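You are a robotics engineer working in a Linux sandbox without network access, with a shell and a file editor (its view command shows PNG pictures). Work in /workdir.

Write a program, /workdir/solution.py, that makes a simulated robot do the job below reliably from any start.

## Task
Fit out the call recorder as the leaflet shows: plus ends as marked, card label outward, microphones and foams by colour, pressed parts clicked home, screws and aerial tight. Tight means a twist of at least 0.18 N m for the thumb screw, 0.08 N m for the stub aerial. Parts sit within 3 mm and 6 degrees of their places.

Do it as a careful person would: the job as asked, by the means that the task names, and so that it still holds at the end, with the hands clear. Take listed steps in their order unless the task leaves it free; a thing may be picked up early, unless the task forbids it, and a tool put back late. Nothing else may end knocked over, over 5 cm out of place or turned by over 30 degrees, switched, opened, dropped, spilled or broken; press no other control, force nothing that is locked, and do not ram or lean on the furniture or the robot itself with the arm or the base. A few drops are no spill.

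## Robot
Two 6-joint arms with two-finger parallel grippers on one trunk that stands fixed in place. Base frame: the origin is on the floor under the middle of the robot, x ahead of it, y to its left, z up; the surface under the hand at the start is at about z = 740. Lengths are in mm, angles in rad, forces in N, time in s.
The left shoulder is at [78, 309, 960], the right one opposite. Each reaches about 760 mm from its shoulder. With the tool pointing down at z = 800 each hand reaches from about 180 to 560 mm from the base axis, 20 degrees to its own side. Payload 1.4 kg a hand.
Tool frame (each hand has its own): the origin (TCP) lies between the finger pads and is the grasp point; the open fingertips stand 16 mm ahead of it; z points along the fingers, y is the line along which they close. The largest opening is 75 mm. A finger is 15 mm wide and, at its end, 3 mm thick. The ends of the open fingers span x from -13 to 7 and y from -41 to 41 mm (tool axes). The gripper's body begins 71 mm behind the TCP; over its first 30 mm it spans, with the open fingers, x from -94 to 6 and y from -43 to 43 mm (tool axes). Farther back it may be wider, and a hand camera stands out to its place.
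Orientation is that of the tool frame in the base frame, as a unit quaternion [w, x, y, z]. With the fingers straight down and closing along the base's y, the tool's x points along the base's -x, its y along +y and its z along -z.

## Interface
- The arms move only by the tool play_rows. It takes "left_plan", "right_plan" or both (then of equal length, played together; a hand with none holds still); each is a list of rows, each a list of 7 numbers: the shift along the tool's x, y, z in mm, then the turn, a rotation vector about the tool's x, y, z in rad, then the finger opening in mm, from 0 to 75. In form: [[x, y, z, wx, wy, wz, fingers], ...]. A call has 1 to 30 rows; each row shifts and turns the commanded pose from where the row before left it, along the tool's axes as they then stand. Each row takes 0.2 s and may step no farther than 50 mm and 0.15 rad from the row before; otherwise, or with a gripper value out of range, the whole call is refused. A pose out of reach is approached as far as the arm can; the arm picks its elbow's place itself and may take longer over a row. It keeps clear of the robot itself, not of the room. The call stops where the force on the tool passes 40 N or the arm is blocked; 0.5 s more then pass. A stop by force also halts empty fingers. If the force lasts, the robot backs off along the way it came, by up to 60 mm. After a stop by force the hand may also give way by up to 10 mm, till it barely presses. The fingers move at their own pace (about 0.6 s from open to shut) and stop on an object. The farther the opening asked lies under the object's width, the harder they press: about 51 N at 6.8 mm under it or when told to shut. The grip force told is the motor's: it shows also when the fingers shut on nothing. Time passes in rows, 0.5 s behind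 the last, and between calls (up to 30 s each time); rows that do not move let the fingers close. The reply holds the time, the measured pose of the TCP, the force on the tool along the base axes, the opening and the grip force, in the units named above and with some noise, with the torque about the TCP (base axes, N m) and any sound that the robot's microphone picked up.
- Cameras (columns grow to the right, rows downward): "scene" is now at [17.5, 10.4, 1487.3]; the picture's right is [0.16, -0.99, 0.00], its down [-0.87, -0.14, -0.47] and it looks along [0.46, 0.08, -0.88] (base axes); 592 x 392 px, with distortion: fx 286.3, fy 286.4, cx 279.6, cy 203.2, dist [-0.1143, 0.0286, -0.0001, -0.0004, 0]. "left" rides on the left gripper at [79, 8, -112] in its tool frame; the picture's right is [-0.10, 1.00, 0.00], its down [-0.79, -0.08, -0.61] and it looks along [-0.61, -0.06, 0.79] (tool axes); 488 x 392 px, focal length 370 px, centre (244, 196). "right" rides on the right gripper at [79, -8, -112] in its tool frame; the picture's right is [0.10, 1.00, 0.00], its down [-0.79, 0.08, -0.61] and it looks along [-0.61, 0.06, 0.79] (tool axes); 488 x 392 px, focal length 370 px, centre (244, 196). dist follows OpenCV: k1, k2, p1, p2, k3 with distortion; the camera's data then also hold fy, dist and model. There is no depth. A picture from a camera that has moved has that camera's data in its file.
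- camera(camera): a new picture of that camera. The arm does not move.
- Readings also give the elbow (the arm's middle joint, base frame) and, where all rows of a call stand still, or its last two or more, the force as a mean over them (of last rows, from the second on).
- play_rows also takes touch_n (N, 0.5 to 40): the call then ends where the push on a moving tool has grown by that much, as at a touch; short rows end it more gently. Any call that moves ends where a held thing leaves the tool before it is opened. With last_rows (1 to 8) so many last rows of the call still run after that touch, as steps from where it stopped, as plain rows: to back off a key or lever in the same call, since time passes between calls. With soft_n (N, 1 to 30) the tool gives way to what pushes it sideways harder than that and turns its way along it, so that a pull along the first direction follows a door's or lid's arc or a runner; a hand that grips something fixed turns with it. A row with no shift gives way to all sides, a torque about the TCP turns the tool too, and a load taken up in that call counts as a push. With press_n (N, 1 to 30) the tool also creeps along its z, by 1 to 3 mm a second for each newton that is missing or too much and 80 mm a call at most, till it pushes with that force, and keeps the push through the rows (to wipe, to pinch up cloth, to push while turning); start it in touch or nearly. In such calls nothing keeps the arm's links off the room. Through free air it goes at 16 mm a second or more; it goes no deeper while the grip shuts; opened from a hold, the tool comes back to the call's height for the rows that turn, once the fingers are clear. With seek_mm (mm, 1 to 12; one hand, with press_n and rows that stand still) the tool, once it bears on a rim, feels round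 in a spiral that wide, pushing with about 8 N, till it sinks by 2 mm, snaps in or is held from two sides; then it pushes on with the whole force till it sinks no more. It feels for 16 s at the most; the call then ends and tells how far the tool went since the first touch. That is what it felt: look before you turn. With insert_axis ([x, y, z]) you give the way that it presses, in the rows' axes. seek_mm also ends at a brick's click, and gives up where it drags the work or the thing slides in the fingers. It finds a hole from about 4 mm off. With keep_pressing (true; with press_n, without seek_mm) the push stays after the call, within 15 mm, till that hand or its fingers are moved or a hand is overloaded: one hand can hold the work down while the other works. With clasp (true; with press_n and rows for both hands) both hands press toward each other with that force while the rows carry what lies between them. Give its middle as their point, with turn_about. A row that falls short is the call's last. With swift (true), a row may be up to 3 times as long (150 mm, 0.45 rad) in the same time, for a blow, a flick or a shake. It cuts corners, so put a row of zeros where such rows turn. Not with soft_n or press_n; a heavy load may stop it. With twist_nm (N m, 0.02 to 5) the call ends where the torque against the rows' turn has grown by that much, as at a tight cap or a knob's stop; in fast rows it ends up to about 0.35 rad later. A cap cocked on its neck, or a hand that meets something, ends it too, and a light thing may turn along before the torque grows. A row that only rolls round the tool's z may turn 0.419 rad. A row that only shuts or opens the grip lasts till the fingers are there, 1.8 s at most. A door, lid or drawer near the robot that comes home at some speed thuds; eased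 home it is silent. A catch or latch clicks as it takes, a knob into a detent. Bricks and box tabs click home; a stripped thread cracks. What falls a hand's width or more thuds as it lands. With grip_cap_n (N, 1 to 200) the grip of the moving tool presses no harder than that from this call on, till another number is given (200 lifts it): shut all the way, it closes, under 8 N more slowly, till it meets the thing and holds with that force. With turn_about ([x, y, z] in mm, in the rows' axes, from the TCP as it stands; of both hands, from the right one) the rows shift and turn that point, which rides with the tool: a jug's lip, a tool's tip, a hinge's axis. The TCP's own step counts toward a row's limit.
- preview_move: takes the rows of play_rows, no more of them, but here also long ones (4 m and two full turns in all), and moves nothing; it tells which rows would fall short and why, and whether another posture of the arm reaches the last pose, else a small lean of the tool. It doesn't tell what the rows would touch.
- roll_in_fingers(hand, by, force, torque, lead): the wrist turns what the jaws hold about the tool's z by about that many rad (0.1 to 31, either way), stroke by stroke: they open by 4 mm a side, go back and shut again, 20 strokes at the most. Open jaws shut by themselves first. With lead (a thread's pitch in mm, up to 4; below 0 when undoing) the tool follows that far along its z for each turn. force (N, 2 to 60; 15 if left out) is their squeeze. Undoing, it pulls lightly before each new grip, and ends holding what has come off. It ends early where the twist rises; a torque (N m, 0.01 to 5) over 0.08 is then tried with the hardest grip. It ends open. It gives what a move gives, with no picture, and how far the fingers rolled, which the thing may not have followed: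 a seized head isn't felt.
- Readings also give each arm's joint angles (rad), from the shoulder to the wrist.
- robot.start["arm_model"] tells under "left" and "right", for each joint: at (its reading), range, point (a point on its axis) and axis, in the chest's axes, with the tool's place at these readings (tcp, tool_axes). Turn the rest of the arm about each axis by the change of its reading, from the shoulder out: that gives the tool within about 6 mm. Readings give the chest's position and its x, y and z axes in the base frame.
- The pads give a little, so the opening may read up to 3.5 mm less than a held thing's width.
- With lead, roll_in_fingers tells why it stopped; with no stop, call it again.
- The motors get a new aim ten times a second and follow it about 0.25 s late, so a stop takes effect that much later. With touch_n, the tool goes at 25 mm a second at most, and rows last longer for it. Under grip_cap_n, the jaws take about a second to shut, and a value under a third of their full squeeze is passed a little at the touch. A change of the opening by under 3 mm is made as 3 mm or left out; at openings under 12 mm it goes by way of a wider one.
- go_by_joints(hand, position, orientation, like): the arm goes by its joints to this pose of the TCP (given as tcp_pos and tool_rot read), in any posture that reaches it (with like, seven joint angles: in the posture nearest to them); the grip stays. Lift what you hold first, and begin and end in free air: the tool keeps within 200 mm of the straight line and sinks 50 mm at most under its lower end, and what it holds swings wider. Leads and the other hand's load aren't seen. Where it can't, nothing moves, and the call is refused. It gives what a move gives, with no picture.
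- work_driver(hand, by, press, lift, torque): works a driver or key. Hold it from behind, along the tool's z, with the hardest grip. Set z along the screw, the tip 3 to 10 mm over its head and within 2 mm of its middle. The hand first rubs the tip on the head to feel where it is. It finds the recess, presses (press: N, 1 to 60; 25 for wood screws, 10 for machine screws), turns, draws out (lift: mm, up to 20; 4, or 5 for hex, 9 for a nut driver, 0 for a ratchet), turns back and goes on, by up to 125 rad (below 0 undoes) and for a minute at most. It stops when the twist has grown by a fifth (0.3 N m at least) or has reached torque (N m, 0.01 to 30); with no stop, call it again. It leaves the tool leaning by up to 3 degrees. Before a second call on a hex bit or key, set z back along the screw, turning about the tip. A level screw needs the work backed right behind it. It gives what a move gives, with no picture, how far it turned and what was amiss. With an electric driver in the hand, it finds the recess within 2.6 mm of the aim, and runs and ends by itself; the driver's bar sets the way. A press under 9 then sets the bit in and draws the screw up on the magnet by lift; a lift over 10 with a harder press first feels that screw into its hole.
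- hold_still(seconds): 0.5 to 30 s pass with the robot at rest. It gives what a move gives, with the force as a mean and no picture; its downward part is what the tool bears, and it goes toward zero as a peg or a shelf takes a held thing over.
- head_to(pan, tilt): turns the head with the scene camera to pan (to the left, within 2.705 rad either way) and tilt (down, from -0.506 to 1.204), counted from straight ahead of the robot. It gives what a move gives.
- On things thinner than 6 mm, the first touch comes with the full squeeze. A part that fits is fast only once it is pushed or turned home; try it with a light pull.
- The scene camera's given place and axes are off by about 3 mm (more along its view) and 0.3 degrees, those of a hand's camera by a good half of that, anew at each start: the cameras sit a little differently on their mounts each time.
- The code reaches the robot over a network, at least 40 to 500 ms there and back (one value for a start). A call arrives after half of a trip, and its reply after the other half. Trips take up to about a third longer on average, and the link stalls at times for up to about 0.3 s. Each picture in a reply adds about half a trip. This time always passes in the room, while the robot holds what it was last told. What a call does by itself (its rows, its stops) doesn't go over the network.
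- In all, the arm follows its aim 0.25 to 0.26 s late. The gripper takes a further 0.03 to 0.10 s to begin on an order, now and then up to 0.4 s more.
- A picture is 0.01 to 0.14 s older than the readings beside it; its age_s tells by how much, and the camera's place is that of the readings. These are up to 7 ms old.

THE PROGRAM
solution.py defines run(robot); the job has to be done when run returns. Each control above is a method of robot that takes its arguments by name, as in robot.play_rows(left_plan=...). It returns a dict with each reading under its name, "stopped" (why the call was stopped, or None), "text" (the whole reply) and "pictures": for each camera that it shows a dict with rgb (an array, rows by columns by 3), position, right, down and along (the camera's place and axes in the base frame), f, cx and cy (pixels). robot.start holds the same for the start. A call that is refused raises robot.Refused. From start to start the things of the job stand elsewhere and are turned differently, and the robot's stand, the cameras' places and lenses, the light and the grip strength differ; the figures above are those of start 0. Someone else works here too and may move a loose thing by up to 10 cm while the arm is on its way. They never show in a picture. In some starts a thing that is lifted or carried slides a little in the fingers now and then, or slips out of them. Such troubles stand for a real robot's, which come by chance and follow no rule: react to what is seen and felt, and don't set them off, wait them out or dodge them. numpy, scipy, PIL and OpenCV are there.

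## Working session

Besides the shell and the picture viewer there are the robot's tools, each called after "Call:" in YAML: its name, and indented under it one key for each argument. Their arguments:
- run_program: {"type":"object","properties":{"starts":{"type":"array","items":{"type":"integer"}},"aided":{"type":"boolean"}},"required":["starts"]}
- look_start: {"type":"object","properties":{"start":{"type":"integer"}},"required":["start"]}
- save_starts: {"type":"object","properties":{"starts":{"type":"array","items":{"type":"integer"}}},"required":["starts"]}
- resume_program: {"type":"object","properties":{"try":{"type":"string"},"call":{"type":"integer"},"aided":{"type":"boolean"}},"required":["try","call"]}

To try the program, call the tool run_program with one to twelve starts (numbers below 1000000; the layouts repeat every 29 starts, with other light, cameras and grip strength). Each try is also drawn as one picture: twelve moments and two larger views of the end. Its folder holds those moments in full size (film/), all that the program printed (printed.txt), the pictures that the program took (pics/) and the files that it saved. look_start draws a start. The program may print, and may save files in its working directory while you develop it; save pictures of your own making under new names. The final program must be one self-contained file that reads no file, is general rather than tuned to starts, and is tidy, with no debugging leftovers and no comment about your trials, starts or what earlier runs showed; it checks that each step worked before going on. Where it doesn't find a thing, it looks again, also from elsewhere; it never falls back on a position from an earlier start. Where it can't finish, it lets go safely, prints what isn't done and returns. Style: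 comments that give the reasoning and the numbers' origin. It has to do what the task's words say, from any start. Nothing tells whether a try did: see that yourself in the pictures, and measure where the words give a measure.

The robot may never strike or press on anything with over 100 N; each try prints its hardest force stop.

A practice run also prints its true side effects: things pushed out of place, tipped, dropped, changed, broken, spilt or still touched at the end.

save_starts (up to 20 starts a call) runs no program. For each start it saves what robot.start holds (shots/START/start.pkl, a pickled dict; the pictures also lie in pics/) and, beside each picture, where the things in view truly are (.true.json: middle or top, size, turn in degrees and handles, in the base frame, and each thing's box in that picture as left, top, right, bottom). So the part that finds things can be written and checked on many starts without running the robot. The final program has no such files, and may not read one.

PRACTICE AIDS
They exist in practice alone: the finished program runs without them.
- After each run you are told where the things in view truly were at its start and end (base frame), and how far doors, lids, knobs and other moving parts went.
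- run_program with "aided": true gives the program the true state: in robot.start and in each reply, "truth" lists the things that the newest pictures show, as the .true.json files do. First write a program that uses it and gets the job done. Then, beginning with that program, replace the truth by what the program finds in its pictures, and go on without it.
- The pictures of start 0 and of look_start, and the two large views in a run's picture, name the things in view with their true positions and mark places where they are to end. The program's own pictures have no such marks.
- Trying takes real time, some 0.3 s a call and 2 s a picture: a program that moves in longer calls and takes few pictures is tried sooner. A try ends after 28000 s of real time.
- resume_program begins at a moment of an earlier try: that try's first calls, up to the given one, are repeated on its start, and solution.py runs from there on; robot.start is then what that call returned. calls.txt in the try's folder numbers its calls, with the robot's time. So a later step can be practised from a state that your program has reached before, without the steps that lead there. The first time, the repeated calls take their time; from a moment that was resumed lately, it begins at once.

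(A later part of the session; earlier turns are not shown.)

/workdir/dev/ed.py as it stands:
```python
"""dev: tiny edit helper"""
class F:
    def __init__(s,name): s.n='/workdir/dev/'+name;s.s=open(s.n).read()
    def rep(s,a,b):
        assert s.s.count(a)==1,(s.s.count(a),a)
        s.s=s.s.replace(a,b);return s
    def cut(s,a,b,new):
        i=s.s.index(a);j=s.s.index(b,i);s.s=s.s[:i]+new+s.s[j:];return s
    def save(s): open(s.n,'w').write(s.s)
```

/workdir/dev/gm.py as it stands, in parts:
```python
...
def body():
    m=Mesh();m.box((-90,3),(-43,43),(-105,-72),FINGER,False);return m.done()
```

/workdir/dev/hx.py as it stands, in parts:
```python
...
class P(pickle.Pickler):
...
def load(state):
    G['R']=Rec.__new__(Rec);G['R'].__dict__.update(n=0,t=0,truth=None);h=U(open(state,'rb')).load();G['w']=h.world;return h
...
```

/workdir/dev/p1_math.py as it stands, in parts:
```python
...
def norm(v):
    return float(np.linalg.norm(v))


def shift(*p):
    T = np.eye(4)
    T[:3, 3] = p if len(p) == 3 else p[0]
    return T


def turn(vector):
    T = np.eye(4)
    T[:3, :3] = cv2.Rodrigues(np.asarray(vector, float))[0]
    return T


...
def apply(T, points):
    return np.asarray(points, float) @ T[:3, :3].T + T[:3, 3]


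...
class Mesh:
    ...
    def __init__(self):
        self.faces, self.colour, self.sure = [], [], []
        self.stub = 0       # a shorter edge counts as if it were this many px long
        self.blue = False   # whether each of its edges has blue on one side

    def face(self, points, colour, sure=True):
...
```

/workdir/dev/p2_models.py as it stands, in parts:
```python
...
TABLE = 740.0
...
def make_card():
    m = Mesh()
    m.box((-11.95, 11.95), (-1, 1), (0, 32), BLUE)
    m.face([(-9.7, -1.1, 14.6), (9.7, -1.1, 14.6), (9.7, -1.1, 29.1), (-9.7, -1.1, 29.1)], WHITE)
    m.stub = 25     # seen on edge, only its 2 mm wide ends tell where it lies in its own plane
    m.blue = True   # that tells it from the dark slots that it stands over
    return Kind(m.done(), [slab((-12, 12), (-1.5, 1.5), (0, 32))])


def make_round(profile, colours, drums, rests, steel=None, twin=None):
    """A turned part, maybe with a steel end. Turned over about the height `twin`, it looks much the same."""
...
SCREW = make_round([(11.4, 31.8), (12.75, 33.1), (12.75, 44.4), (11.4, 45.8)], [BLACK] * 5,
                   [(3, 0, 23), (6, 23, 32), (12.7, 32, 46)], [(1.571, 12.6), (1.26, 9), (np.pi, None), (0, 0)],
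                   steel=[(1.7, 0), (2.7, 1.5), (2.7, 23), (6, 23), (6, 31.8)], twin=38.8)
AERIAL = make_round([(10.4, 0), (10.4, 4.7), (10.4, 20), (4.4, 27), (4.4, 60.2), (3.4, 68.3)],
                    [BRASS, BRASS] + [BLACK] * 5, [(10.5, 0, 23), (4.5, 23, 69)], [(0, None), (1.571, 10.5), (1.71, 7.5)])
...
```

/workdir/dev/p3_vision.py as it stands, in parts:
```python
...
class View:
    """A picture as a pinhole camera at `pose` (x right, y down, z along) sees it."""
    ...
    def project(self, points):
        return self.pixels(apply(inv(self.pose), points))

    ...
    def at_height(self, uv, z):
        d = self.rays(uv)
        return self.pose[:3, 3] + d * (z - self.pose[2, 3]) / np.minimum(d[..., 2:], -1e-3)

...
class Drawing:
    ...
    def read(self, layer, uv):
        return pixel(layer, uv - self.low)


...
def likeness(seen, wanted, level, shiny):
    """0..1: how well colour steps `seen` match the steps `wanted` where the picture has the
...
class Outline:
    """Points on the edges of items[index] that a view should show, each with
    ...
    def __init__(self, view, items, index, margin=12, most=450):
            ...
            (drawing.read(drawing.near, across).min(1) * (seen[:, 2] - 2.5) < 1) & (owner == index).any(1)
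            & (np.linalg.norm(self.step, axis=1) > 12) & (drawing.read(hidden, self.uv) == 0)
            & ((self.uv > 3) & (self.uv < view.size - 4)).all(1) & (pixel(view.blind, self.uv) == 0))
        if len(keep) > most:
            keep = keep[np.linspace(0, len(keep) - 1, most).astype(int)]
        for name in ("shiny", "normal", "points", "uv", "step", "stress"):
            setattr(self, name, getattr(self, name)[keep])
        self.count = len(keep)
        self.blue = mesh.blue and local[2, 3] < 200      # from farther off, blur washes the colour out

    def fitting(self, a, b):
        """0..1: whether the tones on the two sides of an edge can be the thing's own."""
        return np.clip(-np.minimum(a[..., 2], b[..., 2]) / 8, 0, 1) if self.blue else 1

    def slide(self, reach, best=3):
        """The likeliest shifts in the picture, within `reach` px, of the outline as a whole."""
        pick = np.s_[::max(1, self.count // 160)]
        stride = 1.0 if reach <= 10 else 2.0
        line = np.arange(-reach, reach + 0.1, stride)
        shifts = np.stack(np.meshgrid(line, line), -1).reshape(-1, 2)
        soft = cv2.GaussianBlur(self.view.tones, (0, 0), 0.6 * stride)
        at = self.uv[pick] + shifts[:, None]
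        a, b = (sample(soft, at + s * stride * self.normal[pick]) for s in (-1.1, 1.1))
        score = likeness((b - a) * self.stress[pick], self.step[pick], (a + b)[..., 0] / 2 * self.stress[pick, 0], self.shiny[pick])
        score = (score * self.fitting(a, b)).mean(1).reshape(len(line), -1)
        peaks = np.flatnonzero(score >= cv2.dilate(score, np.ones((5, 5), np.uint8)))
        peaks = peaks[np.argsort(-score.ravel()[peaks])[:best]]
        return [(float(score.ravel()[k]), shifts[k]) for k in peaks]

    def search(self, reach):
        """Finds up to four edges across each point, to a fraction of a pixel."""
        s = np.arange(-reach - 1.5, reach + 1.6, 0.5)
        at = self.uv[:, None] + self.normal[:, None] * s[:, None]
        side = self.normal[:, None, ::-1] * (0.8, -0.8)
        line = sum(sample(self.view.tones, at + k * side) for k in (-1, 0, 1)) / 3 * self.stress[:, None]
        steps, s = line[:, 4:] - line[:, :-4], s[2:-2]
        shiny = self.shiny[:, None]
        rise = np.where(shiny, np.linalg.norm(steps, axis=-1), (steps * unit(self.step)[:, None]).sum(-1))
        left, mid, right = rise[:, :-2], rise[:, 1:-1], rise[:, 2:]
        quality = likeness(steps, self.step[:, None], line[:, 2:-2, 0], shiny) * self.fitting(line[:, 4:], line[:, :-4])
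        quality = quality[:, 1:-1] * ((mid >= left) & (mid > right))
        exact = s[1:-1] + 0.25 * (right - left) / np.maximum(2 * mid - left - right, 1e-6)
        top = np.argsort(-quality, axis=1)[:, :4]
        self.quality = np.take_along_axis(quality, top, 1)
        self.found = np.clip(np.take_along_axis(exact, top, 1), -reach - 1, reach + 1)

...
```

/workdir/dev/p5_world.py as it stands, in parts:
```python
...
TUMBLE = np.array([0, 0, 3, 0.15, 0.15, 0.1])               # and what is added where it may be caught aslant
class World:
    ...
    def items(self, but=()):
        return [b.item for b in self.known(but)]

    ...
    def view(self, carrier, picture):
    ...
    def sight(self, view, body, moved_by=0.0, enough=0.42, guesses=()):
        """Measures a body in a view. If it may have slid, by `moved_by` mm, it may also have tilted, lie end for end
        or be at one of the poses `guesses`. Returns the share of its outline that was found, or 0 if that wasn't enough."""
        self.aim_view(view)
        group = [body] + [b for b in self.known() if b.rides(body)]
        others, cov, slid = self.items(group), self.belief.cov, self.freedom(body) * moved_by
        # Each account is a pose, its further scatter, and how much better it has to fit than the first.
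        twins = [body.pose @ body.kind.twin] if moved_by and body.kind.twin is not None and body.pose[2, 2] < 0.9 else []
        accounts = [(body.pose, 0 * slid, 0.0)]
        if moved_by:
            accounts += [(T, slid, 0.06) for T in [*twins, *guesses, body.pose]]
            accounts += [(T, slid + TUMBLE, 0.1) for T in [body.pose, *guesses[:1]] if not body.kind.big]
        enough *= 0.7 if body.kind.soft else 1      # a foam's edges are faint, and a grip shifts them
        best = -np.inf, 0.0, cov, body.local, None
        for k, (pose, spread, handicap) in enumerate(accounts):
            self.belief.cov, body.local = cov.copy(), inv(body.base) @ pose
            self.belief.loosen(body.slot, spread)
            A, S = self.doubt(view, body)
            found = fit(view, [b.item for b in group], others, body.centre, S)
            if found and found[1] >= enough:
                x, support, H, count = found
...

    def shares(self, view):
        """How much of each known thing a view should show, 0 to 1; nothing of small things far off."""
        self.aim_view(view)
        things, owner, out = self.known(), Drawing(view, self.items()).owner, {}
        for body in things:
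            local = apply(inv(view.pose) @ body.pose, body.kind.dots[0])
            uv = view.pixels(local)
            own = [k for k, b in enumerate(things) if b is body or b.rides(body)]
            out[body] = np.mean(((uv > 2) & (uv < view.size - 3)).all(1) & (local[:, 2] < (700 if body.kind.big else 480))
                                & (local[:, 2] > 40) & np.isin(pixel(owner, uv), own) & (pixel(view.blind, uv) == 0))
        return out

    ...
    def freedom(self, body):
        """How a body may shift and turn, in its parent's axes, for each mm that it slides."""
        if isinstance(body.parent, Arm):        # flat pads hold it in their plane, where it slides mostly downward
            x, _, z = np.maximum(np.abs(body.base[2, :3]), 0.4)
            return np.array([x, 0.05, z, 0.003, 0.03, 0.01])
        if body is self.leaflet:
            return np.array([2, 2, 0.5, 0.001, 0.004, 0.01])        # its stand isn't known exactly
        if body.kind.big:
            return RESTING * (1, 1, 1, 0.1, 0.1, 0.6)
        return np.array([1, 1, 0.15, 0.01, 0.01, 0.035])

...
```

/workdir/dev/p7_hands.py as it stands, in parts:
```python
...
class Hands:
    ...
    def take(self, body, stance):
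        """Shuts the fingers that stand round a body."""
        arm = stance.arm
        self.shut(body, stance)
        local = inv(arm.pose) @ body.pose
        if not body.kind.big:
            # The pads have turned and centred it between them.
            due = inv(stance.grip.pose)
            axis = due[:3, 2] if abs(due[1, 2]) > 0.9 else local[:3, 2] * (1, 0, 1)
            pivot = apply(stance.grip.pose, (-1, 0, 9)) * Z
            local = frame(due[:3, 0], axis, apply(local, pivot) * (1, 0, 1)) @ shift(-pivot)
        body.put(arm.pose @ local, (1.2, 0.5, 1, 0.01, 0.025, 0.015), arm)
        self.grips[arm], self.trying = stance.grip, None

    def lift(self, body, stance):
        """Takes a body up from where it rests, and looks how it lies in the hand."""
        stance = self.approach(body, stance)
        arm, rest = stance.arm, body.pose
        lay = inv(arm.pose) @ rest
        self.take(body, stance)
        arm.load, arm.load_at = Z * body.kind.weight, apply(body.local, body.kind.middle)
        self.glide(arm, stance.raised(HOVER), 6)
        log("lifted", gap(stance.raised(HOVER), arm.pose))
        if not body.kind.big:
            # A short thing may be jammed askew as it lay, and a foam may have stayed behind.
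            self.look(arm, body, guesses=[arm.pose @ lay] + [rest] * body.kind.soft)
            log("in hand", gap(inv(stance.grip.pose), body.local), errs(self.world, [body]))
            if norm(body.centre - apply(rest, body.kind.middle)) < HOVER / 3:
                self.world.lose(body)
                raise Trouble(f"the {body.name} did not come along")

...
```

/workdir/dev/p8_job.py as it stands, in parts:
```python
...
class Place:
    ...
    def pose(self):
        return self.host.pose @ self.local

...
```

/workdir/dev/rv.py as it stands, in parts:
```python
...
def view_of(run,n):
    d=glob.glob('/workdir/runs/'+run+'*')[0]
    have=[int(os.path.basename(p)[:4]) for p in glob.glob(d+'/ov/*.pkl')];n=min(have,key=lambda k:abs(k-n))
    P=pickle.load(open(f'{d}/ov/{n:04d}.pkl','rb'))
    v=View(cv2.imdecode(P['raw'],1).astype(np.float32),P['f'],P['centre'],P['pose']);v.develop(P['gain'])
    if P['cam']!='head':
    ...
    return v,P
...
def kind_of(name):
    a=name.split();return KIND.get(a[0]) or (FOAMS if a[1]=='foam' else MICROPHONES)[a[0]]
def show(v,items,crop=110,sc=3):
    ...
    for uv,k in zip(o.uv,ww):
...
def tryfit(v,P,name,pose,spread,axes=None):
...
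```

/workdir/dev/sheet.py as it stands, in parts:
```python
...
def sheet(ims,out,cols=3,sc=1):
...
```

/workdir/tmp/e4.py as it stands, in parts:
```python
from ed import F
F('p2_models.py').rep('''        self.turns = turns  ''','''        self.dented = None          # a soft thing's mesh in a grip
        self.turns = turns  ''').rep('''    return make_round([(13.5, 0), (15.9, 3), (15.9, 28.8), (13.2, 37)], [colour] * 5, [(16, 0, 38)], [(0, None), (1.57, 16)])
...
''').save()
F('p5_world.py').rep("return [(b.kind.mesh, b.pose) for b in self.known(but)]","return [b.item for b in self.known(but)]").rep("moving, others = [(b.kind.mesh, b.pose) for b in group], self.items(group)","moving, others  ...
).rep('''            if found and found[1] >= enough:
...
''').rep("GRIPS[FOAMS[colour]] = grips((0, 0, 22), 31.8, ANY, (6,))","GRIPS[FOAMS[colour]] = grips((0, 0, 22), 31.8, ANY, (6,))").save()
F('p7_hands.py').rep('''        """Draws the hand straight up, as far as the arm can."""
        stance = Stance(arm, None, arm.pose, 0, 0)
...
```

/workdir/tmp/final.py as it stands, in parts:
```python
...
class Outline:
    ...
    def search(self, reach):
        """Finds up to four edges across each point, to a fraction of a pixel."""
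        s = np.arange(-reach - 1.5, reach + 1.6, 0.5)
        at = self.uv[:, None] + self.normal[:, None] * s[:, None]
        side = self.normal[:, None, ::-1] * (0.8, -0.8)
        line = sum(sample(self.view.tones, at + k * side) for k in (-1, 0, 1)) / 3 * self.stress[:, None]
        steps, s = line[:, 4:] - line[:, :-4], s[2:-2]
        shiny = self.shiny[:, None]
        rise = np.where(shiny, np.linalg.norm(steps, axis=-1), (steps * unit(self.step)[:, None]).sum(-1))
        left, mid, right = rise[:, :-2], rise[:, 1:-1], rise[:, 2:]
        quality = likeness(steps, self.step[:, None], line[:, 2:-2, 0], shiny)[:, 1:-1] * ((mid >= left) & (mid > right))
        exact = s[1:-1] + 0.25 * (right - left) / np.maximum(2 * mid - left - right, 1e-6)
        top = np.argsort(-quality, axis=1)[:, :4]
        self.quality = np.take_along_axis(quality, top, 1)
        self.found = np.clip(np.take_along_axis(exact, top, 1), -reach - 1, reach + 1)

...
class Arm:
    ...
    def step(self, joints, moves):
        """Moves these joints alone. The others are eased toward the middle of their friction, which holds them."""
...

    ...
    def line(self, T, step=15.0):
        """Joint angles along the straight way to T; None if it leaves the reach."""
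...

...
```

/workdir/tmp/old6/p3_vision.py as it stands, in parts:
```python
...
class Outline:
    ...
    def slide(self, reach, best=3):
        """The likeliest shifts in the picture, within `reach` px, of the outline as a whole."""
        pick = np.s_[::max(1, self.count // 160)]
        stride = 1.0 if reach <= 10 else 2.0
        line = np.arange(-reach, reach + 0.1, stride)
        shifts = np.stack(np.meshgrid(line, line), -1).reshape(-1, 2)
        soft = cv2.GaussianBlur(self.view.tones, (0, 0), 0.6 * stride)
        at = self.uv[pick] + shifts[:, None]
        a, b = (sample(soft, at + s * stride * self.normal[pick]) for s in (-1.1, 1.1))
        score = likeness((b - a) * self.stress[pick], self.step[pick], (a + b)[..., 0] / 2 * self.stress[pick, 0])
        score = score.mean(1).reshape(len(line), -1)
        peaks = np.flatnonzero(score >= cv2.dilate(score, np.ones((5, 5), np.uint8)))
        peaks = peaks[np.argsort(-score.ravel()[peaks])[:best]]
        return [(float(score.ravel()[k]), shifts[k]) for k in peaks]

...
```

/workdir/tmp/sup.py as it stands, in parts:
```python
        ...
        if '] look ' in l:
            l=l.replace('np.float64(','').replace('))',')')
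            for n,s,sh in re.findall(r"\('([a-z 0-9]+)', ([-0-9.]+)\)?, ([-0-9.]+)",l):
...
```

```bash
cd /workdir/dev; cat > /tmp/e2.py <<'E'
from ed import F
F('p1_math.py').rep("""        self.blue = False   # whether each of its edges has blue on one side
""","").save()
F('p2_models.py').rep("""    m.blue = True   # that tells it from the dark slots that it stands over
""","").save()
F('p3_vision.py').cut("        self.blue = mesh.blue","    def slide(","\n").rep("score = (score * self.fitting(a, b)).mean(1).reshape(len(line), -1)","score = score.mean(1).reshape(len(line), -1)").rep(
"""        quality = likeness(steps, self.step[:, None], line[:, 2:-2, 0], shiny) * self.fitting(line[:, 4:], line[:, :-4])
        quality = quality[:, 1:-1] * ((mid >= left) & (mid > right))
""","""        quality = likeness(steps, self.step[:, None], line[:, 2:-2, 0], shiny)[:, 1:-1] * ((mid >= left) & (mid > right))
""").save()
F('p5_world.py').rep("for T in [body.pose, *guesses[:1]] if not body.kind.big]","for T in [body.pose, *guesses[:1]] if not body.kind.turns]").rep(
"""            return np.array([x, 0.05, z, 0.003, 0.03, 0.01])
""","""            return np.array([x, 0, z, 0, 0.005, 0] if body is self.card else [x, 0.05, z, 0.003, 0.03, 0.01])
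""").save()
F('p7_hands.py').rep("""        if not body.kind.big:
            # A short thing may be jammed""","""        if not body.kind.turns:
            # A short thing may be jammed""").rep('''"""Takes a body up from where it rests, and looks how it lies in the hand."""''','''"""Takes a body up from where it rests. The pads set flat things straight; at round ones it looks."""''').save()
E
PYTHONPATH=.:$PYTHONPATH python /tmp/e2.py; grep -l seek ../runs/*/calls.txt | head -3
cat > /tmp/t3.py <<'E'
from rv import *
import json
for run in ['023_start78','021_start34','021_start38']:
    d=glob.glob('/workdir/runs/'+run+'*')[0]
    for p in sorted(glob.glob(d+'/ov/*.pkl')):
        n=int(os.path.basename(p)[:4]);P=pickle.load(open(p,'rb'))
        if P['cam']=='head': continue
        v=View(np.zeros((392,488,3),np.float32),P['f'],P['centre'],P['pose'])
        for t in P['truth'] or []:
            if t['name']=='thumb screw':
                uv=v.project(np.array(t['centre'],float));dist=norm(np.array(t['centre'])-P['pose'][:3,3])
                if ((uv>30)&(uv<(458,300))).all() and 150<dist<480 and t['centre'][2]<775: print(run,n,t['centre'],t['yaw'],t['tilt'],uv.round(),round(dist))
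E
PYTHONPATH=.:$PYTHONPATH python /tmp/t3.py | awk 'NR%2' | head -60
```

```text
023_start78 34 [379.0, -305.0, 752.0] -130.0 90 [423. 153.] 378
023_start78 62 [339.0, -73.0, 749.0] -135.0 72 [110. 100.] 213
023_start78 968 [339.0, -73.0, 749.0] -135.0 72 [311. 143.] 302
023_start78 985 [339.0, -73.0, 749.0] -135.0 72 [311. 143.] 304
023_start78 1045 [339.0, -73.0, 749.0] -135.0 72 [ 40. 261.] 358
023_start78 1084 [339.0, -73.0, 749.0] -135.0 72 [234. 140.] 172
023_start78 1185 [465.0, -24.0, 749.0] 82.0 72 [250. 108.] 188
023_start78 1355 [379.0, -305.0, 752.0] -130.0 90 [245.  93.] 194
023_start78 1364 [379.0, -305.0, 752.0] -130.0 90 [252. 101.] 177
021_start34 19 [477.0, -243.0, 770.0] -104.0 0 [279. 147.] 389
021_start34 23 [473.0, -362.0, 752.0] -111.0 90 [ 59. 267.] 411
021_start34 36 [473.0, -362.0, 752.0] -111.0 90 [215. 153.] 358
021_start34 82 [473.0, -362.0, 752.0] -111.0 90 [317. 201.] 474
021_start34 91 [473.0, -362.0, 752.0] -111.0 90 [313. 201.] 472
021_start34 289 [473.0, -362.0, 752.0] -111.0 90 [447. 284.] 394
021_start34 307 [473.0, -362.0, 752.0] -111.0 90 [453. 289.] 395
021_start34 324 [473.0, -362.0, 752.0] -111.0 90 [450. 298.] 397
021_start34 350 [473.0, -362.0, 752.0] -111.0 90 [442. 290.] 397
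021_start34 365 [473.0, -362.0, 752.0] -111.0 90 [444. 295.] 397
021_start34 383 [473.0, -362.0, 752.0] -111.0 90 [439. 289.] 397
021_start34 399 [473.0, -362.0, 752.0] -111.0 90 [438. 295.] 397
021_start34 421 [473.0, -362.0, 752.0] -111.0 90 [434. 285.] 396
021_start34 442 [473.0, -362.0, 752.0] -111.0 90 [440. 299.] 398
021_start34 480 [473.0, -362.0, 752.0] -111.0 90 [430. 271.] 407
021_start34 524 [473.0, -362.0, 752.0] -111.0 90 [428. 271.] 407
021_start34 540 [473.0, -362.0, 752.0] -111.0 90 [427. 268.] 407
021_start34 562 [473.0, -362.0, 752.0] -111.0 90 [427. 268.] 406
021_start34 662 [477.0, -243.0, 770.0] -104.0 0 [400. 219.] 294
021_start34 666 [477.0, -243.0, 770.0] -104.0 0 [400. 275.] 281
021_start34 690 [473.0, -362.0, 752.0] -111.0 90 [327. 285.] 393
021_start34 763 [477.0, -243.0, 770.0] -104.0 0 [221. 135.] 178
021_start34 895 [473.0, -362.0, 752.0] -111.0 90 [244. 159.] 180
021_start34 931 [392.0, 139.0, 753.0] -45.0 90 [236. 216.] 188
021_start34 1325 [339.0, -262.0, 753.0] 0.0 90 [290.  30.] 343
021_start34 1334 [339.0, -262.0, 753.0] 0.0 90 [248. 158.] 170
021_start38 25 [371.0, -271.0, 753.0] -120.0 90 [228. 139.] 345
021_start38 74 [281.0, -156.0, 753.0] -146.0 90 [214. 289.] 262
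021_start38 108 [281.0, -156.0, 753.0] -146.0 90 [164. 269.] 288
021_start38 796 [281.0, -156.0, 753.0] -146.0 90 [196. 231.] 354
021_start38 800 [281.0, -156.0, 753.0] -146.0 90 [196. 252.] 341
021_start38 818 [281.0, -156.0, 753.0] -146.0 90 [202. 229.] 354
021_start38 822 [281.0, -156.0, 753.0] -146.0 90 [434. 295.] 241
021_start38 827 [371.0, -271.0, 753.0] -120.0 90 [241. 118.] 167
021_start38 895 [368.0, -144.0, 753.0] -91.0 90 [245. 121.] 188
021_start38 925 [281.0, -156.0, 753.0] -146.0 90 [396. 110.] 255
021_start38 1021 [281.0, -156.0, 753.0] -146.0 90 [389.  98.] 255
021_start38 1048 [281.0, -156.0, 753.0] -146.0 90 [223. 144.] 184
```

```bash
cd /workdir/dev; cat > /tmp/t4.py <<'E'
from rv import *
import time
cases=[('023_start78',n,k) for n,k in [(34,(379,-305)),(62,(339,-73)),(968,(339,-73)),(1080,(339,-73)),(1084,(339,-73)),(1185,(465,-24)),(1355,(379,-305)),(1364,(379,-305))]]+[('021_start34',n,k) for n,k in [(19,(477,-243)),(36,(473,-362)),(763,(477,-243)),(895,(473,-362)),(931,(392,139)),(1325,(339,-262)),(1334,(339,-262))]]+[('021_start38',n,k) for n,k in [(25,(371,-271)),(796,(281,-156)),(827,(371,-271)),(895,(368,-144)),(1048,(281,-156))]]
HEAD=np.array([0,0,38.8])
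ims=[]
for run,n,xy in cases:
    v,P=view_of(run,n)
    name=min([k for k in P['things'] if k.startswith('screw')],key=lambda k:norm(apply(P['things'][k],SCREW.middle)[:2]-xy))
    T=P['things'][name];others=[(kind_of(m).mesh,U) for m,U in P['things'].items() if m!=name]
    uv=v.project(apply(T,HEAD));t0=time.time()
    ground=770 if (run,n) in(('021_start34',19),('021_start34',763)) else TABLE
    out=[]
    for tilt,h in SCREW.rests:
        if h==0 and ground==TABLE: continue
        for yaw in np.arange(16)*np.pi/8 if 0<tilt<3 else [0]:
            U=turn(yaw*Z)@turn(tilt*Y)@shift(-SCREW.middle);d=apply(U,HEAD)
            U=shift(v.at_height(uv,ground+h+d[2])-d)@U
            o=Outline(v,[(SCREW.mesh,U)]+others,0,8)
            if o.count<12: continue
            s=o.slide(6,1)[0][0];out.append((o.count**.5*(s-.2),s,tilt,yaw,U))
    out.sort(key=lambda o:-o[0]);t1=time.time()
    res=[]
    for o in out[:4]:
        r=tryfit(v,P,name,o[4],np.array([1,1,.15,.01,.01,.035])*4)
        if r: res.append((r[1]*(r[0]-.35),r[0],r[1],o[2],o[3],r))
    res.sort(key=lambda r:-r[0])
    r0=tryfit(v,P,name,T,np.array([1,1,.15,.01,.01,.035])*4)
    tr=min([t for t in P['truth'] if t['name']=='thumb screw'],key=lambda t:norm(np.array(t['centre'][:2])-xy))
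    print(run[4:],n,'truth',tr['yaw'],tr['tilt'],'| was',r0 and (round(r0[0],2),r0[1]),'|',[(round(r[1],2),r[2],r[3],round(np.degrees(r[4]))) for r in res[:3]],round(t1-t0,2))
    ims.append(show(v,res[0][5][3],120,2))
sheet(ims,'/workdir/tmp/a.png',5,1)
E
PYTHONPATH=.:$PYTHONPATH python /tmp/t4.py | sed 's/np.float64//g'
```

```text
start78 34 truth -130.0 90 | was (0.52, 113) | [(0.81, 109, 1.571, 315), (0.69, 103, 1.26, 315), (0.65, 110, 1.571, 338)] 0.22
start78 62 truth -135.0 72 | was (0.43, 109) | [(0.66, 192, 1.26, 45), (0.56, 191, 1.26, 68), (0.53, 199, 1.571, 45)] 0.25
start78 968 truth -135.0 72 | was None | [] 0.17Traceback (most recent call last):
  File "/tmp/t4.py", line 30, in <module>
    ims.append(show(v,res[0][5][3],120,2))
                      ~~~^^^
IndexError: list index out of range
```

View /workdir/tmp/a.png

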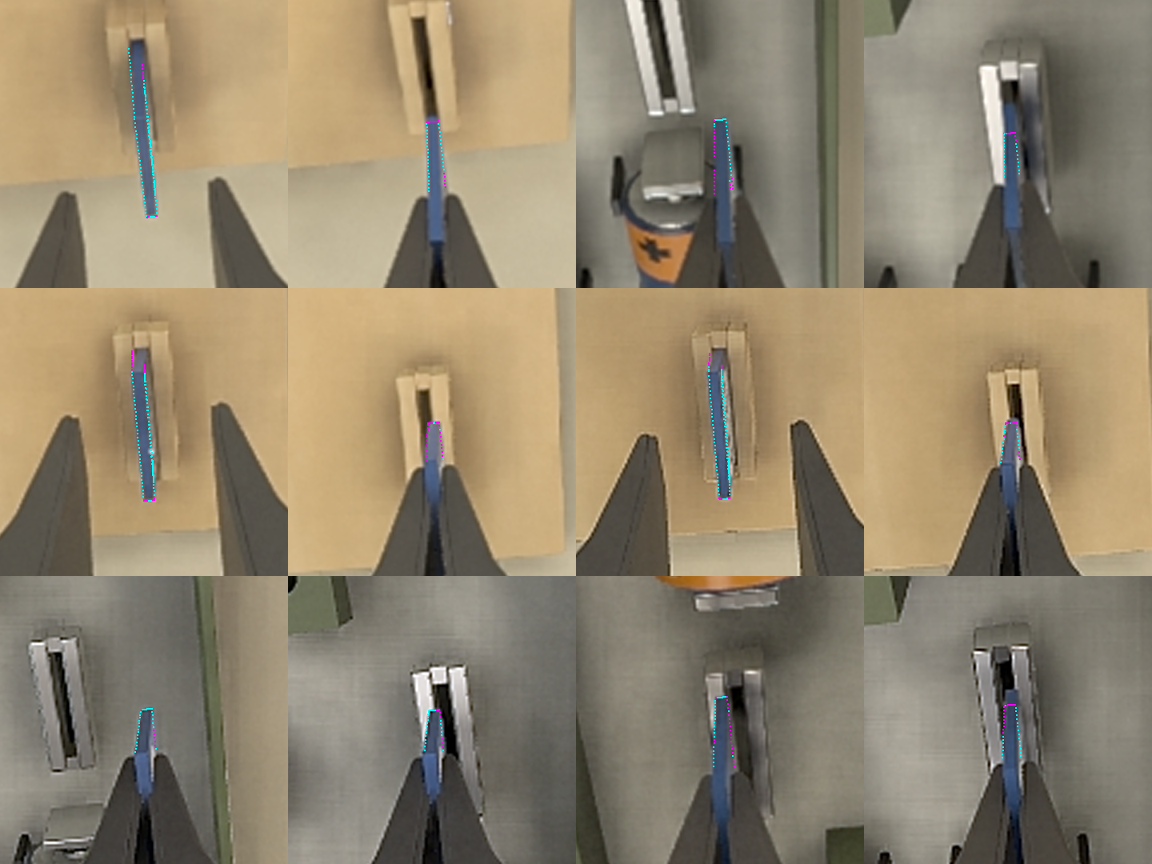

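```bash
cd /workdir/dev; sed -i 's/(968,(339,-73)),//; s/^    ims.append(show/    if res: ims.append(show/' /tmp/t4.py; PYTHONPATH=.:$PYTHONPATH python /tmp/t4.py | sed 's/np.float64//g'
```

```text
start78 34 truth -130.0 90 | was (0.52, 113) | [(0.81, 109, 1.571, 315), (0.69, 103, 1.26, 315), (0.65, 110, 1.571, 338)] 0.22
start78 62 truth -135.0 72 | was (0.43, 109) | [(0.66, 192, 1.26, 45), (0.56, 191, 1.26, 68), (0.53, 199, 1.571, 45)] 0.25
start78 1080 truth -135.0 72 | was (0.56, 126) | [(0.66, 194, 1.26, 45), (0.54, 199, 1.571, 45), (0.47, 172, 1.26, 112)] 0.25
start78 1084 truth -135.0 72 | was (0.53, 142) | [(0.68, 159, 1.26, 45), (0.58, 190, 1.571, 45), (0.58, 155, 1.26, 68)] 0.26
start78 1185 truth 82.0 72 | was (0.61, 194) | [(0.6, 195, 1.26, 315), (0.62, 179, 1.26, 338), (0.51, 170, 1.571, 315)] 0.24
start78 1355 truth -130.0 90 | was (0.29, 199) | [(0.7, 204, 1.571, 315), (0.35, 163, 1.26, 68), (0.34, 166, 1.26, 90)] 0.25
start78 1364 truth -130.0 90 | was (0.44, 128) | [(0.68, 229, 1.571, 315), (0.53, 219, 1.26, 315), (0.47, 192, 1.571, 135)] 0.26
start34 19 truth -104.0 0 | was (0.82, 66) | [(0.82, 65, 0, 0), (0.65, 78, 1.26, 112), (0.64, 79, 1.26, 45)] 0.26
start34 36 truth -111.0 90 | was (0.36, 117) | [(0.71, 101, 1.571, 158), (0.57, 92, 1.26, 158), (0.47, 111, 3.141592653589793, 0)] 0.21
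start34 763 truth -104.0 0 | was (0.79, 132) | [(0.79, 131, 0, 0), (0.55, 165, 1.26, 247), (0.54, 165, 1.26, 270)] 0.27
start34 895 truth -111.0 90 | was (0.3, 257) | [(0.61, 182, 1.571, 158), (0.49, 138, 1.26, 180), (0.42, 147, 1.26, 202)] 0.26
start34 931 truth -45.0 90 | was (0.44, 231) | [(0.67, 219, 1.571, 225), (0.64, 197, 1.26, 225), (0.42, 229, 1.571, 45)] 0.24
start34 1325 truth 0.0 90 | was (0.67, 131) | [(0.67, 129, 1.26, 90), (0.67, 123, 1.571, 90), (0.42, 116, 3.141592653589793, 0)] 0.22
start34 1334 truth 0.0 90 | was (0.76, 171) | [(0.76, 186, 1.571, 90), (0.68, 146, 1.26, 90), (0.49, 192, 1.26, 135)] 0.27
start38 25 truth -120.0 90 | was (0.66, 108) | [(0.71, 108, 1.571, 68), (0.63, 105, 1.26, 68), (0.56, 113, 1.571, 45)] 0.2
start38 796 truth -146.0 90 | was None | [] 0.14
start38 827 truth -120.0 90 | was (0.64, 228) | [(0.65, 229, 1.571, 68), (0.63, 223, 1.26, 45), (0.63, 224, 1.26, 68)] 0.23
start38 895 truth -91.0 90 | was (0.7, 178) | [(0.71, 177, 1.571, 180), (0.62, 143, 1.26, 180), (0.44, 181, 1.26, 225)] 0.24
start38 1048 truth -146.0 90 | was (0.67, 208) | [(0.67, 208, 1.571, 45), (0.67, 206, 1.571, 22), (0.6, 202, 1.26, 22)] 0.24
```

View /workdir/tmp/a.png

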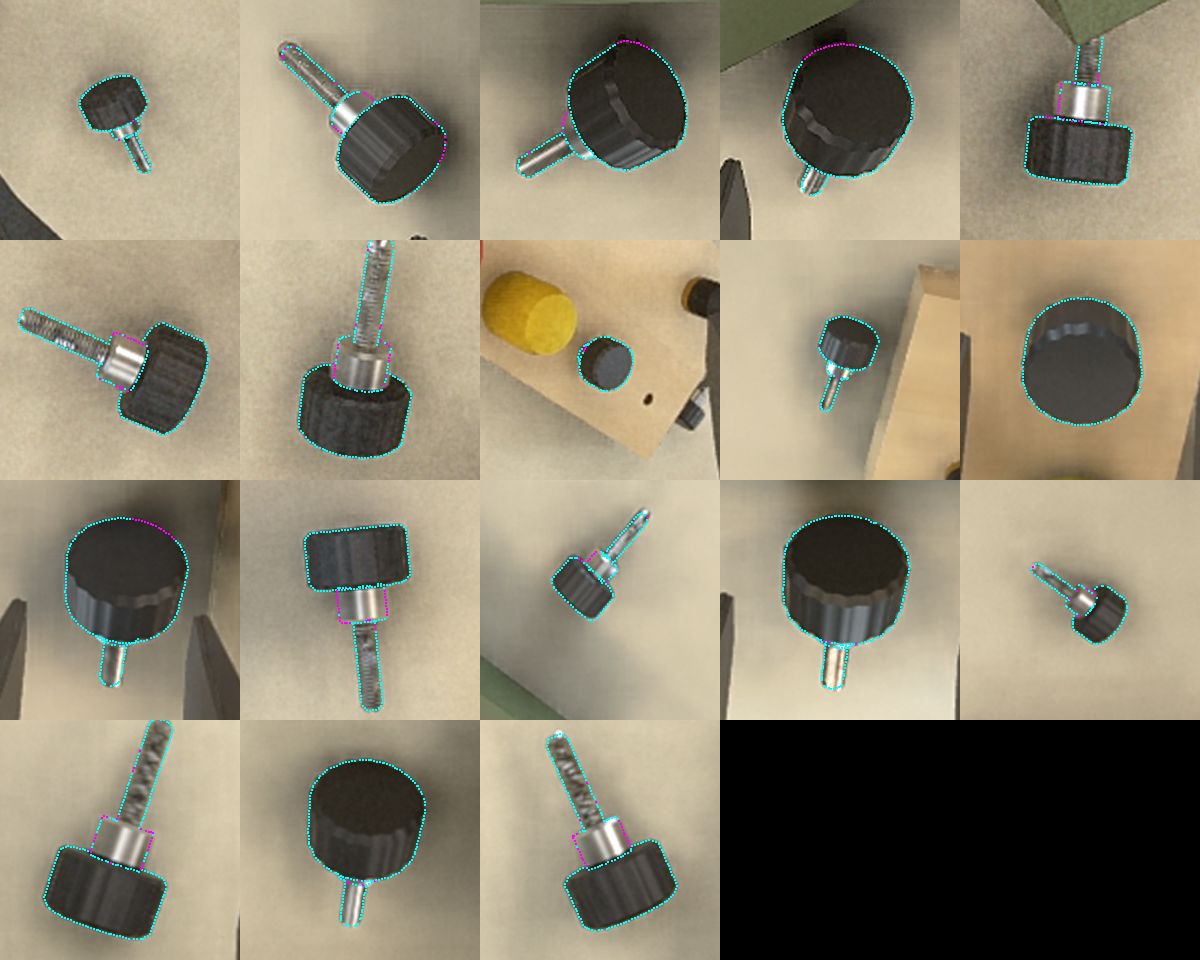

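```bash
cd /workdir/dev; cat > /tmp/e3.py <<'E'
from ed import F
F('p5_world.py').cut("        twins = [body.pose","        enough *= 0.7","""        twins = [body.pose @ body.kind.twin] if moved_by and body.kind.twin is not None and abs(body.pose[2, 2]) < 0.9 else []
        if moved_by and body.kind is SCREW and body.parent is None:
            twins = self.rests(view, body)
        accounts = [(body.pose, 0 * slid, 0.0)]
        if moved_by:
            accounts += [(T, slid, 0.06) for T in [*twins, *guesses, body.pose]]
            accounts += [(T, slid + TUMBLE, 0.1) for T in [body.pose, *guesses[:1]] if not body.kind.turns]
""").rep("""    def shares(self, view):""","""    def rests(self, view, screw):
        \"\"\"A screw's head looks much the same from all sides and its steel shaft hardly shows, so
        every way of resting is tried about the head. Returns the three that fit a view best.\"\"\"
        head, others, found = apply(screw.pose, SCREW_HEAD), self.items([screw]), []
        uv, ground = view.project(head), self.ground(head, [screw])[0]
        for tilt, height in SCREW.rests[:3 if ground < TABLE + 25 else 4]:      # the last is in a hole
            for yaw in np.arange(16) * np.pi / 8 if 0 < tilt < 3 else [0]:
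                T = turn(yaw * Z) @ turn(tilt * Y) @ shift(-SCREW_HEAD)
                z = ground + height - apply(T, SCREW.middle)[2]
                outline = Outline(view, [(SCREW.mesh, shift(view.at_height(uv, z)) @ T)] + others, 0, 8)
                for score, d in outline.slide(12, 1) if outline.count >= 12 else ():
                    found.append((np.sqrt(outline.count) * (score - 0.2), shift(view.at_height(uv + d, z)) @ T))
        return [T for _, T in sorted(found, key=lambda f: -f[0])[:3]]

    def shares(self, view):""").save()
F('p2_models.py').rep("AERIAL = make_round(","SCREW_HEAD = 38.8 * Z\nAERIAL = make_round(").save()
E
PYTHONPATH=.:$PYTHONPATH python /tmp/e3.py
python - <<'E'
import re
s=open('/tmp/t4.py').read()
s=s.replace("o.slide(6,1)[0][0];out.append((o.count**.5*(s-.2),s,tilt,yaw,U))","o.slide(12,1)[0];U=shift(v.at_height(uv+s[1],ground+h+d[2])-apply(U,HEAD))@U;s=s[0];out.append((o.count**.5*(s-.2),s,tilt,yaw,U))").replace("out[:4]","out[:3]")
open('/tmp/t4.py','w').write(s)
E
PYTHONPATH=.:$PYTHONPATH python /tmp/t4.py | sed 's/np.float64//g' | cut -c1-100; cd ..; grep "stroke\|check thumb" runs/023_start78/log.txt runs/019*/log.txt runs/02[012]*/log.txt | sed 's/np.float64//g; s/runs.//; s/.log.txt//' | cut -c1-190 | head -60
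```

```text
start78 34 truth -130.0 90 | was (0.52, 113) | [(0.81, 109, 1.571, 315), (0.69, 103, 1.26, 315), (0.
start78 62 truth -135.0 72 | was (0.43, 109) | [(0.66, 193, 1.26, 45), (0.56, 192, 1.26, 68), (0.53,
start78 1080 truth -135.0 72 | was (0.56, 126) | [(0.66, 194, 1.26, 45), (0.58, 188, 1.26, 68), (0.4
start78 1084 truth -135.0 72 | was (0.53, 142) | [(0.68, 159, 1.26, 45), (0.58, 191, 1.571, 45), (0.
start78 1185 truth 82.0 72 | was (0.61, 194) | [(0.6, 195, 1.26, 315), (0.62, 179, 1.26, 338), (0.51
start78 1355 truth -130.0 90 | was (0.29, 199) | [(0.7, 206, 1.571, 315), (0.58, 204, 1.26, 315), (0
start78 1364 truth -130.0 90 | was (0.44, 128) | [(0.67, 228, 1.571, 315), (0.53, 218, 1.26, 315), (
start34 19 truth -104.0 0 | was (0.82, 66) | [(0.82, 65, 0, 0), (0.57, 89, 1.571, 247), (0.54, 79, 1
start34 36 truth -111.0 90 | was (0.36, 117) | [(0.71, 101, 1.571, 158), (0.57, 92, 1.26, 158), (0.4
start34 763 truth -104.0 0 | was (0.79, 132) | [(0.79, 131, 0, 0), (0.55, 165, 1.26, 247), (0.54, 16
start34 895 truth -111.0 90 | was (0.3, 257) | [(0.61, 182, 1.571, 158), (0.4, 168, 1.26, 225), (0.3
start34 931 truth -45.0 90 | was (0.44, 231) | [(0.67, 219, 1.571, 225), (0.64, 197, 1.26, 225), (0.
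start34 1325 truth 0.0 90 | was (0.67, 131) | [(0.67, 129, 1.26, 68), (0.67, 129, 1.26, 90), (0.67, 
start34 1334 truth 0.0 90 | was (0.76, 171) | [(0.76, 186, 1.571, 90), (0.68, 146, 1.26, 90), (0.47,
start38 25 truth -120.0 90 | was (0.66, 108) | [(0.71, 108, 1.571, 68), (0.63, 105, 1.26, 68), (0.56
start38 796 truth -146.0 90 | was None | [] 0.17
start38 827 truth -120.0 90 | was (0.64, 228) | [(0.64, 229, 1.571, 68), (0.63, 224, 1.26, 45), (0.6
start38 895 truth -91.0 90 | was (0.7, 178) | [(0.71, 177, 1.571, 180), (0.62, 143, 1.26, 180), (0.4
start38 1048 truth -146.0 90 | was (0.67, 208) | [(0.67, 207, 1.571, 45), (0.6, 202, 1.26, 22), (0.6
023_start78:[1163 1729] strokes of 3.67 left 45.5 [443.0, 90.0, 790.0] yaw 52.0 tilt 56
023_start78:[1167 1743]  stroke 0 0.21 [ 7.58 41.96 -6.01 -0.18  0.02 -0.01] [8.3, -3.0, -0.9] 27.4 
023_start78:[1230 1860] strokes of 3.67 left 45.5 [432.0, 74.0, 791.0] yaw -150.0 tilt 0
023_start78:[1234 1872]  stroke 0 0.05 [-2.63 -0.08  2.14 -0.01 -0.01 -0.03] [2.9, -1.9, 3.1] 23.8 
023_start78:[1241 1888]  stroke 1 0.06 [-2.21  0.27  1.92 -0.01 -0.    2.87] [0.0, 0.5, 3.1] 24.1 stopped in row 4 (left hand): the torque grew by the amount asked; the commanded pose is now
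023_start78:[1264 1919] strokes of 3.67 left 45.5 [432.0, 74.0, 790.0] yaw -1.0 tilt 0
023_start78:[1270 1935]  stroke 0 0.02 [-3.05  0.46  0.27 -0.01 -0.01 -0.05] [2.6, -1.1, 3.8] 23.8 
023_start78:[1277 1956]  stroke 1 0.1 [-2.98  0.26  1.03 -0.01 -0.01 -0.06] [4.1, -3.1, 4.4] 23.8 
023_start78:[1286 1980]  stroke 2 0.03 [-1.45  0.08  0.88 -0.01 -0.   -0.06] [2.2, -1.9, 3.6] 24.1 
023_start78:[1295 2004]  stroke 3 0.04 [-1.87  0.02  3.05 -0.01 -0.01 -0.07] [3.2, -2.2, 3.0] 24.5 
023_start78:[1301 2024]  stroke 4 0.03 [-2.72  0.58  1.   -0.01 -0.02 -0.06] [2.6, -0.7, 3.9] 24.5 
023_start78:[1310 2048]  stroke 5 0.03 [-1.8   0.04 -0.1  -0.01 -0.02 -0.06] [4.0, -0.9, 4.9] 24.1 
023_start78:[1319 2072]  stroke 6 0.01 [-1.86  0.2   0.14 -0.01 -0.01 -0.06] [3.0, -1.8, 4.6] 23.8 
023_start78:[1327 2094]  stroke 7 0.07 [-3.76  0.39  0.27 -0.02 -0.02 -0.05] [2.5, -1.2, 5.0] 24.1 
023_start78:[1336 2118]  stroke 8 0.58 [-1.36  0.23 -1.46 -0.02 -0.01 -0.11] [3.8, -3.8, 4.3] 24.5 
023_start78:[1345 2137]  stroke 9 0.09 [-2.06  1.32 -3.53 -0.01 -0.    2.95] [0.5, -0.2, 2.0] 23.8 stopped in row 5 (left hand): the torque grew by the amount asked; the commanded pose is no
021_start30:[411 667] strokes of 3.93 right 45.5 [331.0, -97.0, 791.0] yaw -20.0 tilt 0
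021_start30:[417 681]  stroke 0 0.03 [ 4.14 -2.36  1.95 -0.01  0.01 -0.05] [1.3, 1.1, 2.7] 24.1 None
021_start30:[428 706]  stroke 1 0.0 [ 2.4  -2.23  3.37 -0.01  0.01 -0.04] [2.8, 0.0, 2.3] 24.4 None
021_start30:[437 730]  stroke 2 0.0 [ 2.87 -1.8   0.9  -0.01  0.02 -0.04] [2.2, -0.4, 3.0] 24.1 None
021_start30:[446 753]  stroke 3 0.02 [ 3.78 -2.11  2.42 -0.01  0.01 -0.04] [2.1, 1.0, 2.0] 24.4 None
021_start30:[455 776]  stroke 4 0.0 [ 3.34 -1.89  1.94 -0.01  0.02 -0.05] [1.2, 0.4, 3.5] 24.4 None
021_start30:[464 800]  stroke 5 -0.01 [ 3.4  -2.23  0.94 -0.01  0.02 -0.04] [1.3, -0.2, 3.4] 24.1 None
021_start30:[473 823]  stroke 6 -0.04 [ 3.27 -2.48  2.64 -0.01  0.01 -0.04] [2.6, 0.6, 2.4] 24.4 None
021_start30:[484 848]  stroke 7 0.0 [ 2.9  -2.23  2.68 -0.01  0.02 -0.02] [1.4, -0.1, 2.5] 24.1 None
021_start30:[492 870]  stroke 8 0.01 [ 3.66 -2.32  1.98 -0.01  0.02 -0.04] [1.2, 0.0, 4.4] 24.4 None
021_start30:[501 893]  stroke 9 0.22 [-0.37 -2.11  3.44 -0.02 -0.01 -0.07] [3.1, 0.6, 3.4] 24.1 None
021_start30:[528 944] strokes of 3.93 right 45.5 [330.0, -97.0, 785.0] yaw 91.0 tilt 0
021_start30:[533 958]  stroke 0 0.16 [-3.14 -1.91  1.85 -0.   -0.01 -0.06] [2.4, -1.6, 2.5] 24.1 None
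021_start30:[542 981]  stroke 1 0.57 [ 3.12 -2.42  2.03 -0.01  0.01 -0.09] [2.9, 0.6, 2.9] 24.4 None
021_start30:[588 1050] strokes of 3.93 left 45.5 [332.0, 107.0, 791.0] yaw 34.0 tilt 0
021_start30:[593 1063]  stroke 0 -0.02 [-2.28 -0.11  2.06 -0.01 -0.01 -0.03] [0.6, -2.1, 1.2] 24.1 None
021_start30:[601 1085]  stroke 1 0.0 [-0.91 -0.18  2.2  -0.01  0.   -0.02] [1.2, -4.0, 2.6] 24.4 None
021_start30:[609 1107]  stroke 2 -0.04 [-1.78  0.12  1.91 -0.01 -0.01 -0.03] [1.4, -2.6, 3.2] 23.7 None
021_start30:[617 1129]  stroke 3 0.02 [-0.22 -0.48  2.21 -0.    0.   -0.03] [0.0, -3.4, 0.6] 24.4 None
021_start30:[625 1150]  stroke 4 -0.02 [-2.73 -0.03  3.57 -0.   -0.01 -0.03] [0.0, -1.3, 2.4] 23.7 None
021_start30:[635 1175]  stroke 5 0.0 [-0.74 -0.4   1.76 -0.01 -0.01 -0.04] [1.1, -2.3, 1.9] 24.4 None
021_start30:[642 1195]  stroke 6 -0.02 [-0.92  0.18  3.71  0.   -0.01 -0.04] [0.6, -2.9, 1.1] 24.1 None
021_start30:[650 1218]  stroke 7 0.01 [ 1.71 -0.43  2.55  0.01  0.01 -0.03] [-1.1, -1.8, 1.8] 24.4 None
021_start30:[660 1242]  stroke 8 0.15 [ 0.01  0.03  2.14 -0.   -0.01 -0.05] [0.3, -1.8, 0.6] 24.1 None
021_start30:[682 1285] strokes of 3.93 left 45.5 [331.0, 107.0, 785.0] yaw 144.0 tilt 0
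021_start30:[687 1298]  stroke 0 0.24 [-5.92 -0.6   0.91 -0.01 -0.04 -0.07] [0.1, -3.1, 3.4] 23.7 None
021_start30:[695 1320]  stroke 1 0.21 [ 6.11 -0.21  0.85 -0.02  0.02 -0.07] [3.1, -1.2, -0.2] 24.1 None
021_start30:[703 1342]  stroke 2 0.43 [ 3.57 -1.15  0.93 -0.01  0.   -0.1 ] [2.9, -2.3, 0.9] 24.4 None
021_start30:[759 1429] strokes of 2.88 right 27.8 [250.0, 6.0, 818.0] yaw -106.0 tilt 0
021_start30:[762 1437]  stroke 0 -0.01 [ 2.91 -2.38  3.93 -0.    0.02 -0.05] [0.8, 2.4, 0.4] 20.0 None
021_start30:[768 1454]  stroke 1 0.02 [ 3.   -1.79  1.93 -0.    0.02 -0.04] [1.2, 0.6, 3.1] 20.4 None
021_start30:[775 1471]  stroke 2 -0.03 [ 1.43 -2.32  2.81 -0.    0.01 -0.04] [2.9, 1.4, 1.1] 20.0 None
021_start30:[782 1489]  stroke 3 0.0 [ 1.49 -1.66  2.46 -0.01  0.   -0.05] [1.1, 1.4, -0.2] 20.0 None
021_start30:[788 1505]  stroke 4 -0.01 [ 1.22 -1.99  3.03 -0.01  0.   -0.05] [2.0, 1.7, -0.1] 20.0 None
021_start30:[795 1523]  stroke 5 0.0 [ 2.21 -1.93  1.08 -0.    0.02 -0.04] [1.8, 1.0, 2.6] 20.0 None
021_start30:[802 1541]  stroke 6 0.12 [ 2.65 -1.93  1.89 -0.    0.01 -0.06] [1.9, 0.9, 0.8] 20.4 None
021_start34:[812 1178] strokes of 3.93 left 45.5 [332.0, 26.0, 791.0] yaw -49.0 tilt 0
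021_start34:[817 1190]  stroke 0 -0.01 [-0.94 -0.75  2.47 -0.   -0.   -0.03] [1.0, -2.1, 0.7] 24.0 None
021_start34:[824 1210]  stroke 1 -0.03 [ 0.22 -0.29  1.49 -0.    0.   -0.03] [1.6, -2.6, 2.2] 24.5 None
021_start34:[832 1232]  stroke 2 -0.04 [-0.92 -0.1   2.31  0.   -0.   -0.04] [1.1, -0.3, 1.8] 24.0 None
021_start34:[841 1255]  stroke 3 -0.02 [ 0.88 -0.51  1.78 -0.    0.01 -0.03] [1.4, -0.7, 1.8] 24.3 None
021_start34:[849 1277]  stroke 4 0.01 [ 0.06 -0.63  2.08 -0.    0.01 -0.03] [0.9, -2.7, 1.4] 24.1 None
021_start34:[858 1300]  stroke 5 0.0 [ 0.45 -0.57  2.06 -0.01  0.01 -0.02] [1.4, -2.3, 1.0] 24.0 None
021_start34:[867 1322]  stroke 6 -0.02 [ 0.4  -0.58 -0.04 -0.01  0.   -0.03] [1.8, -2.6, 2.5] 24.5 None
```

```bash
cd /workdir; awk -F'[][ ]' '$2>=418 && $2<=425' runs/023_start78/log.txt | sed 's/np.float64//g' | cut -c1-330; sed -n 420,425p runs/023_start78/calls.txt | cut -c1-400; grep -h "passed its limit" runs/02*/log.txt | wc -l;  grep -c "passed its limit" runs/02*/log.txt
```

```text
[418 679] hop [ 1.02 -0.49] -> [ 3.49 -3.68 12.87] [1.3, 0.4, 11.2] [1.45 1.13]
[419 680]    trim [ -1.23   4.47  -0.64   2.87 -11.31 -10.49] [-1.55 -0.47 -0.96 -4.28 -0.25 -0.02]
[419 680]      move [4 5 6] [11.39 13.62 -9.67]
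[420 681]    trim [ -0.06  -0.53  -1.04 -12.49 -13.97   3.81] [-1.5  -0.46 -0.93 -4.47 -0.56  0.79]
[420 681]      move [6] [11.56]
[421 683]    trim [  0.07  -0.47  -0.93 -15.16 -14.19  -4.12] [-1.49 -0.45 -0.92 -4.42 -0.56  2.09]
[421 683]      move [6] [8.51]
[422 684]    trim [  0.16  -0.13  -1.   -18.27 -13.84 -14.03] [-1.46 -0.45 -0.9  -4.36 -0.55  1.42]
[423 685]    >> stopped in row 3 (left hand): the force on the tool passed its limit at 40 N (the readings are from after the stop); the commanded pose is now the measured one
[424 687] hop [-0.16  2.53] -> [ 1.57  0.72 12.16] [1.6, 0.8, 10.5] [1.45 1.13]
[425 688]    trim [ -3.65   0.43   0.67 -22.22 -22.79 -15.09] [-1.36 -0.42 -0.84 -4.04 -0.51  1.31]
[425 688]      move [1 2 3 4 6] [ -7.4  -37.92  49.93 -42.36  -8.15]
420 681.4 s play_rows
421 682.8 s play_rows
422 684.1 s play_rows
423 685.4 s play_rows
424 686.7 s play_rows
425 688.0 s play_rows
4
runs/020_start30/log.txt:0
runs/021_start30/log.txt:0
runs/021_start34/log.txt:0
runs/021_start38/log.txt:0
runs/021_start45/log.txt:1
runs/022_start30/log.txt:0
runs/023_start59/log.txt:0
runs/023_start63/log.txt:0
runs/023_start70/log.txt:0
runs/023_start78/log.txt:3
```

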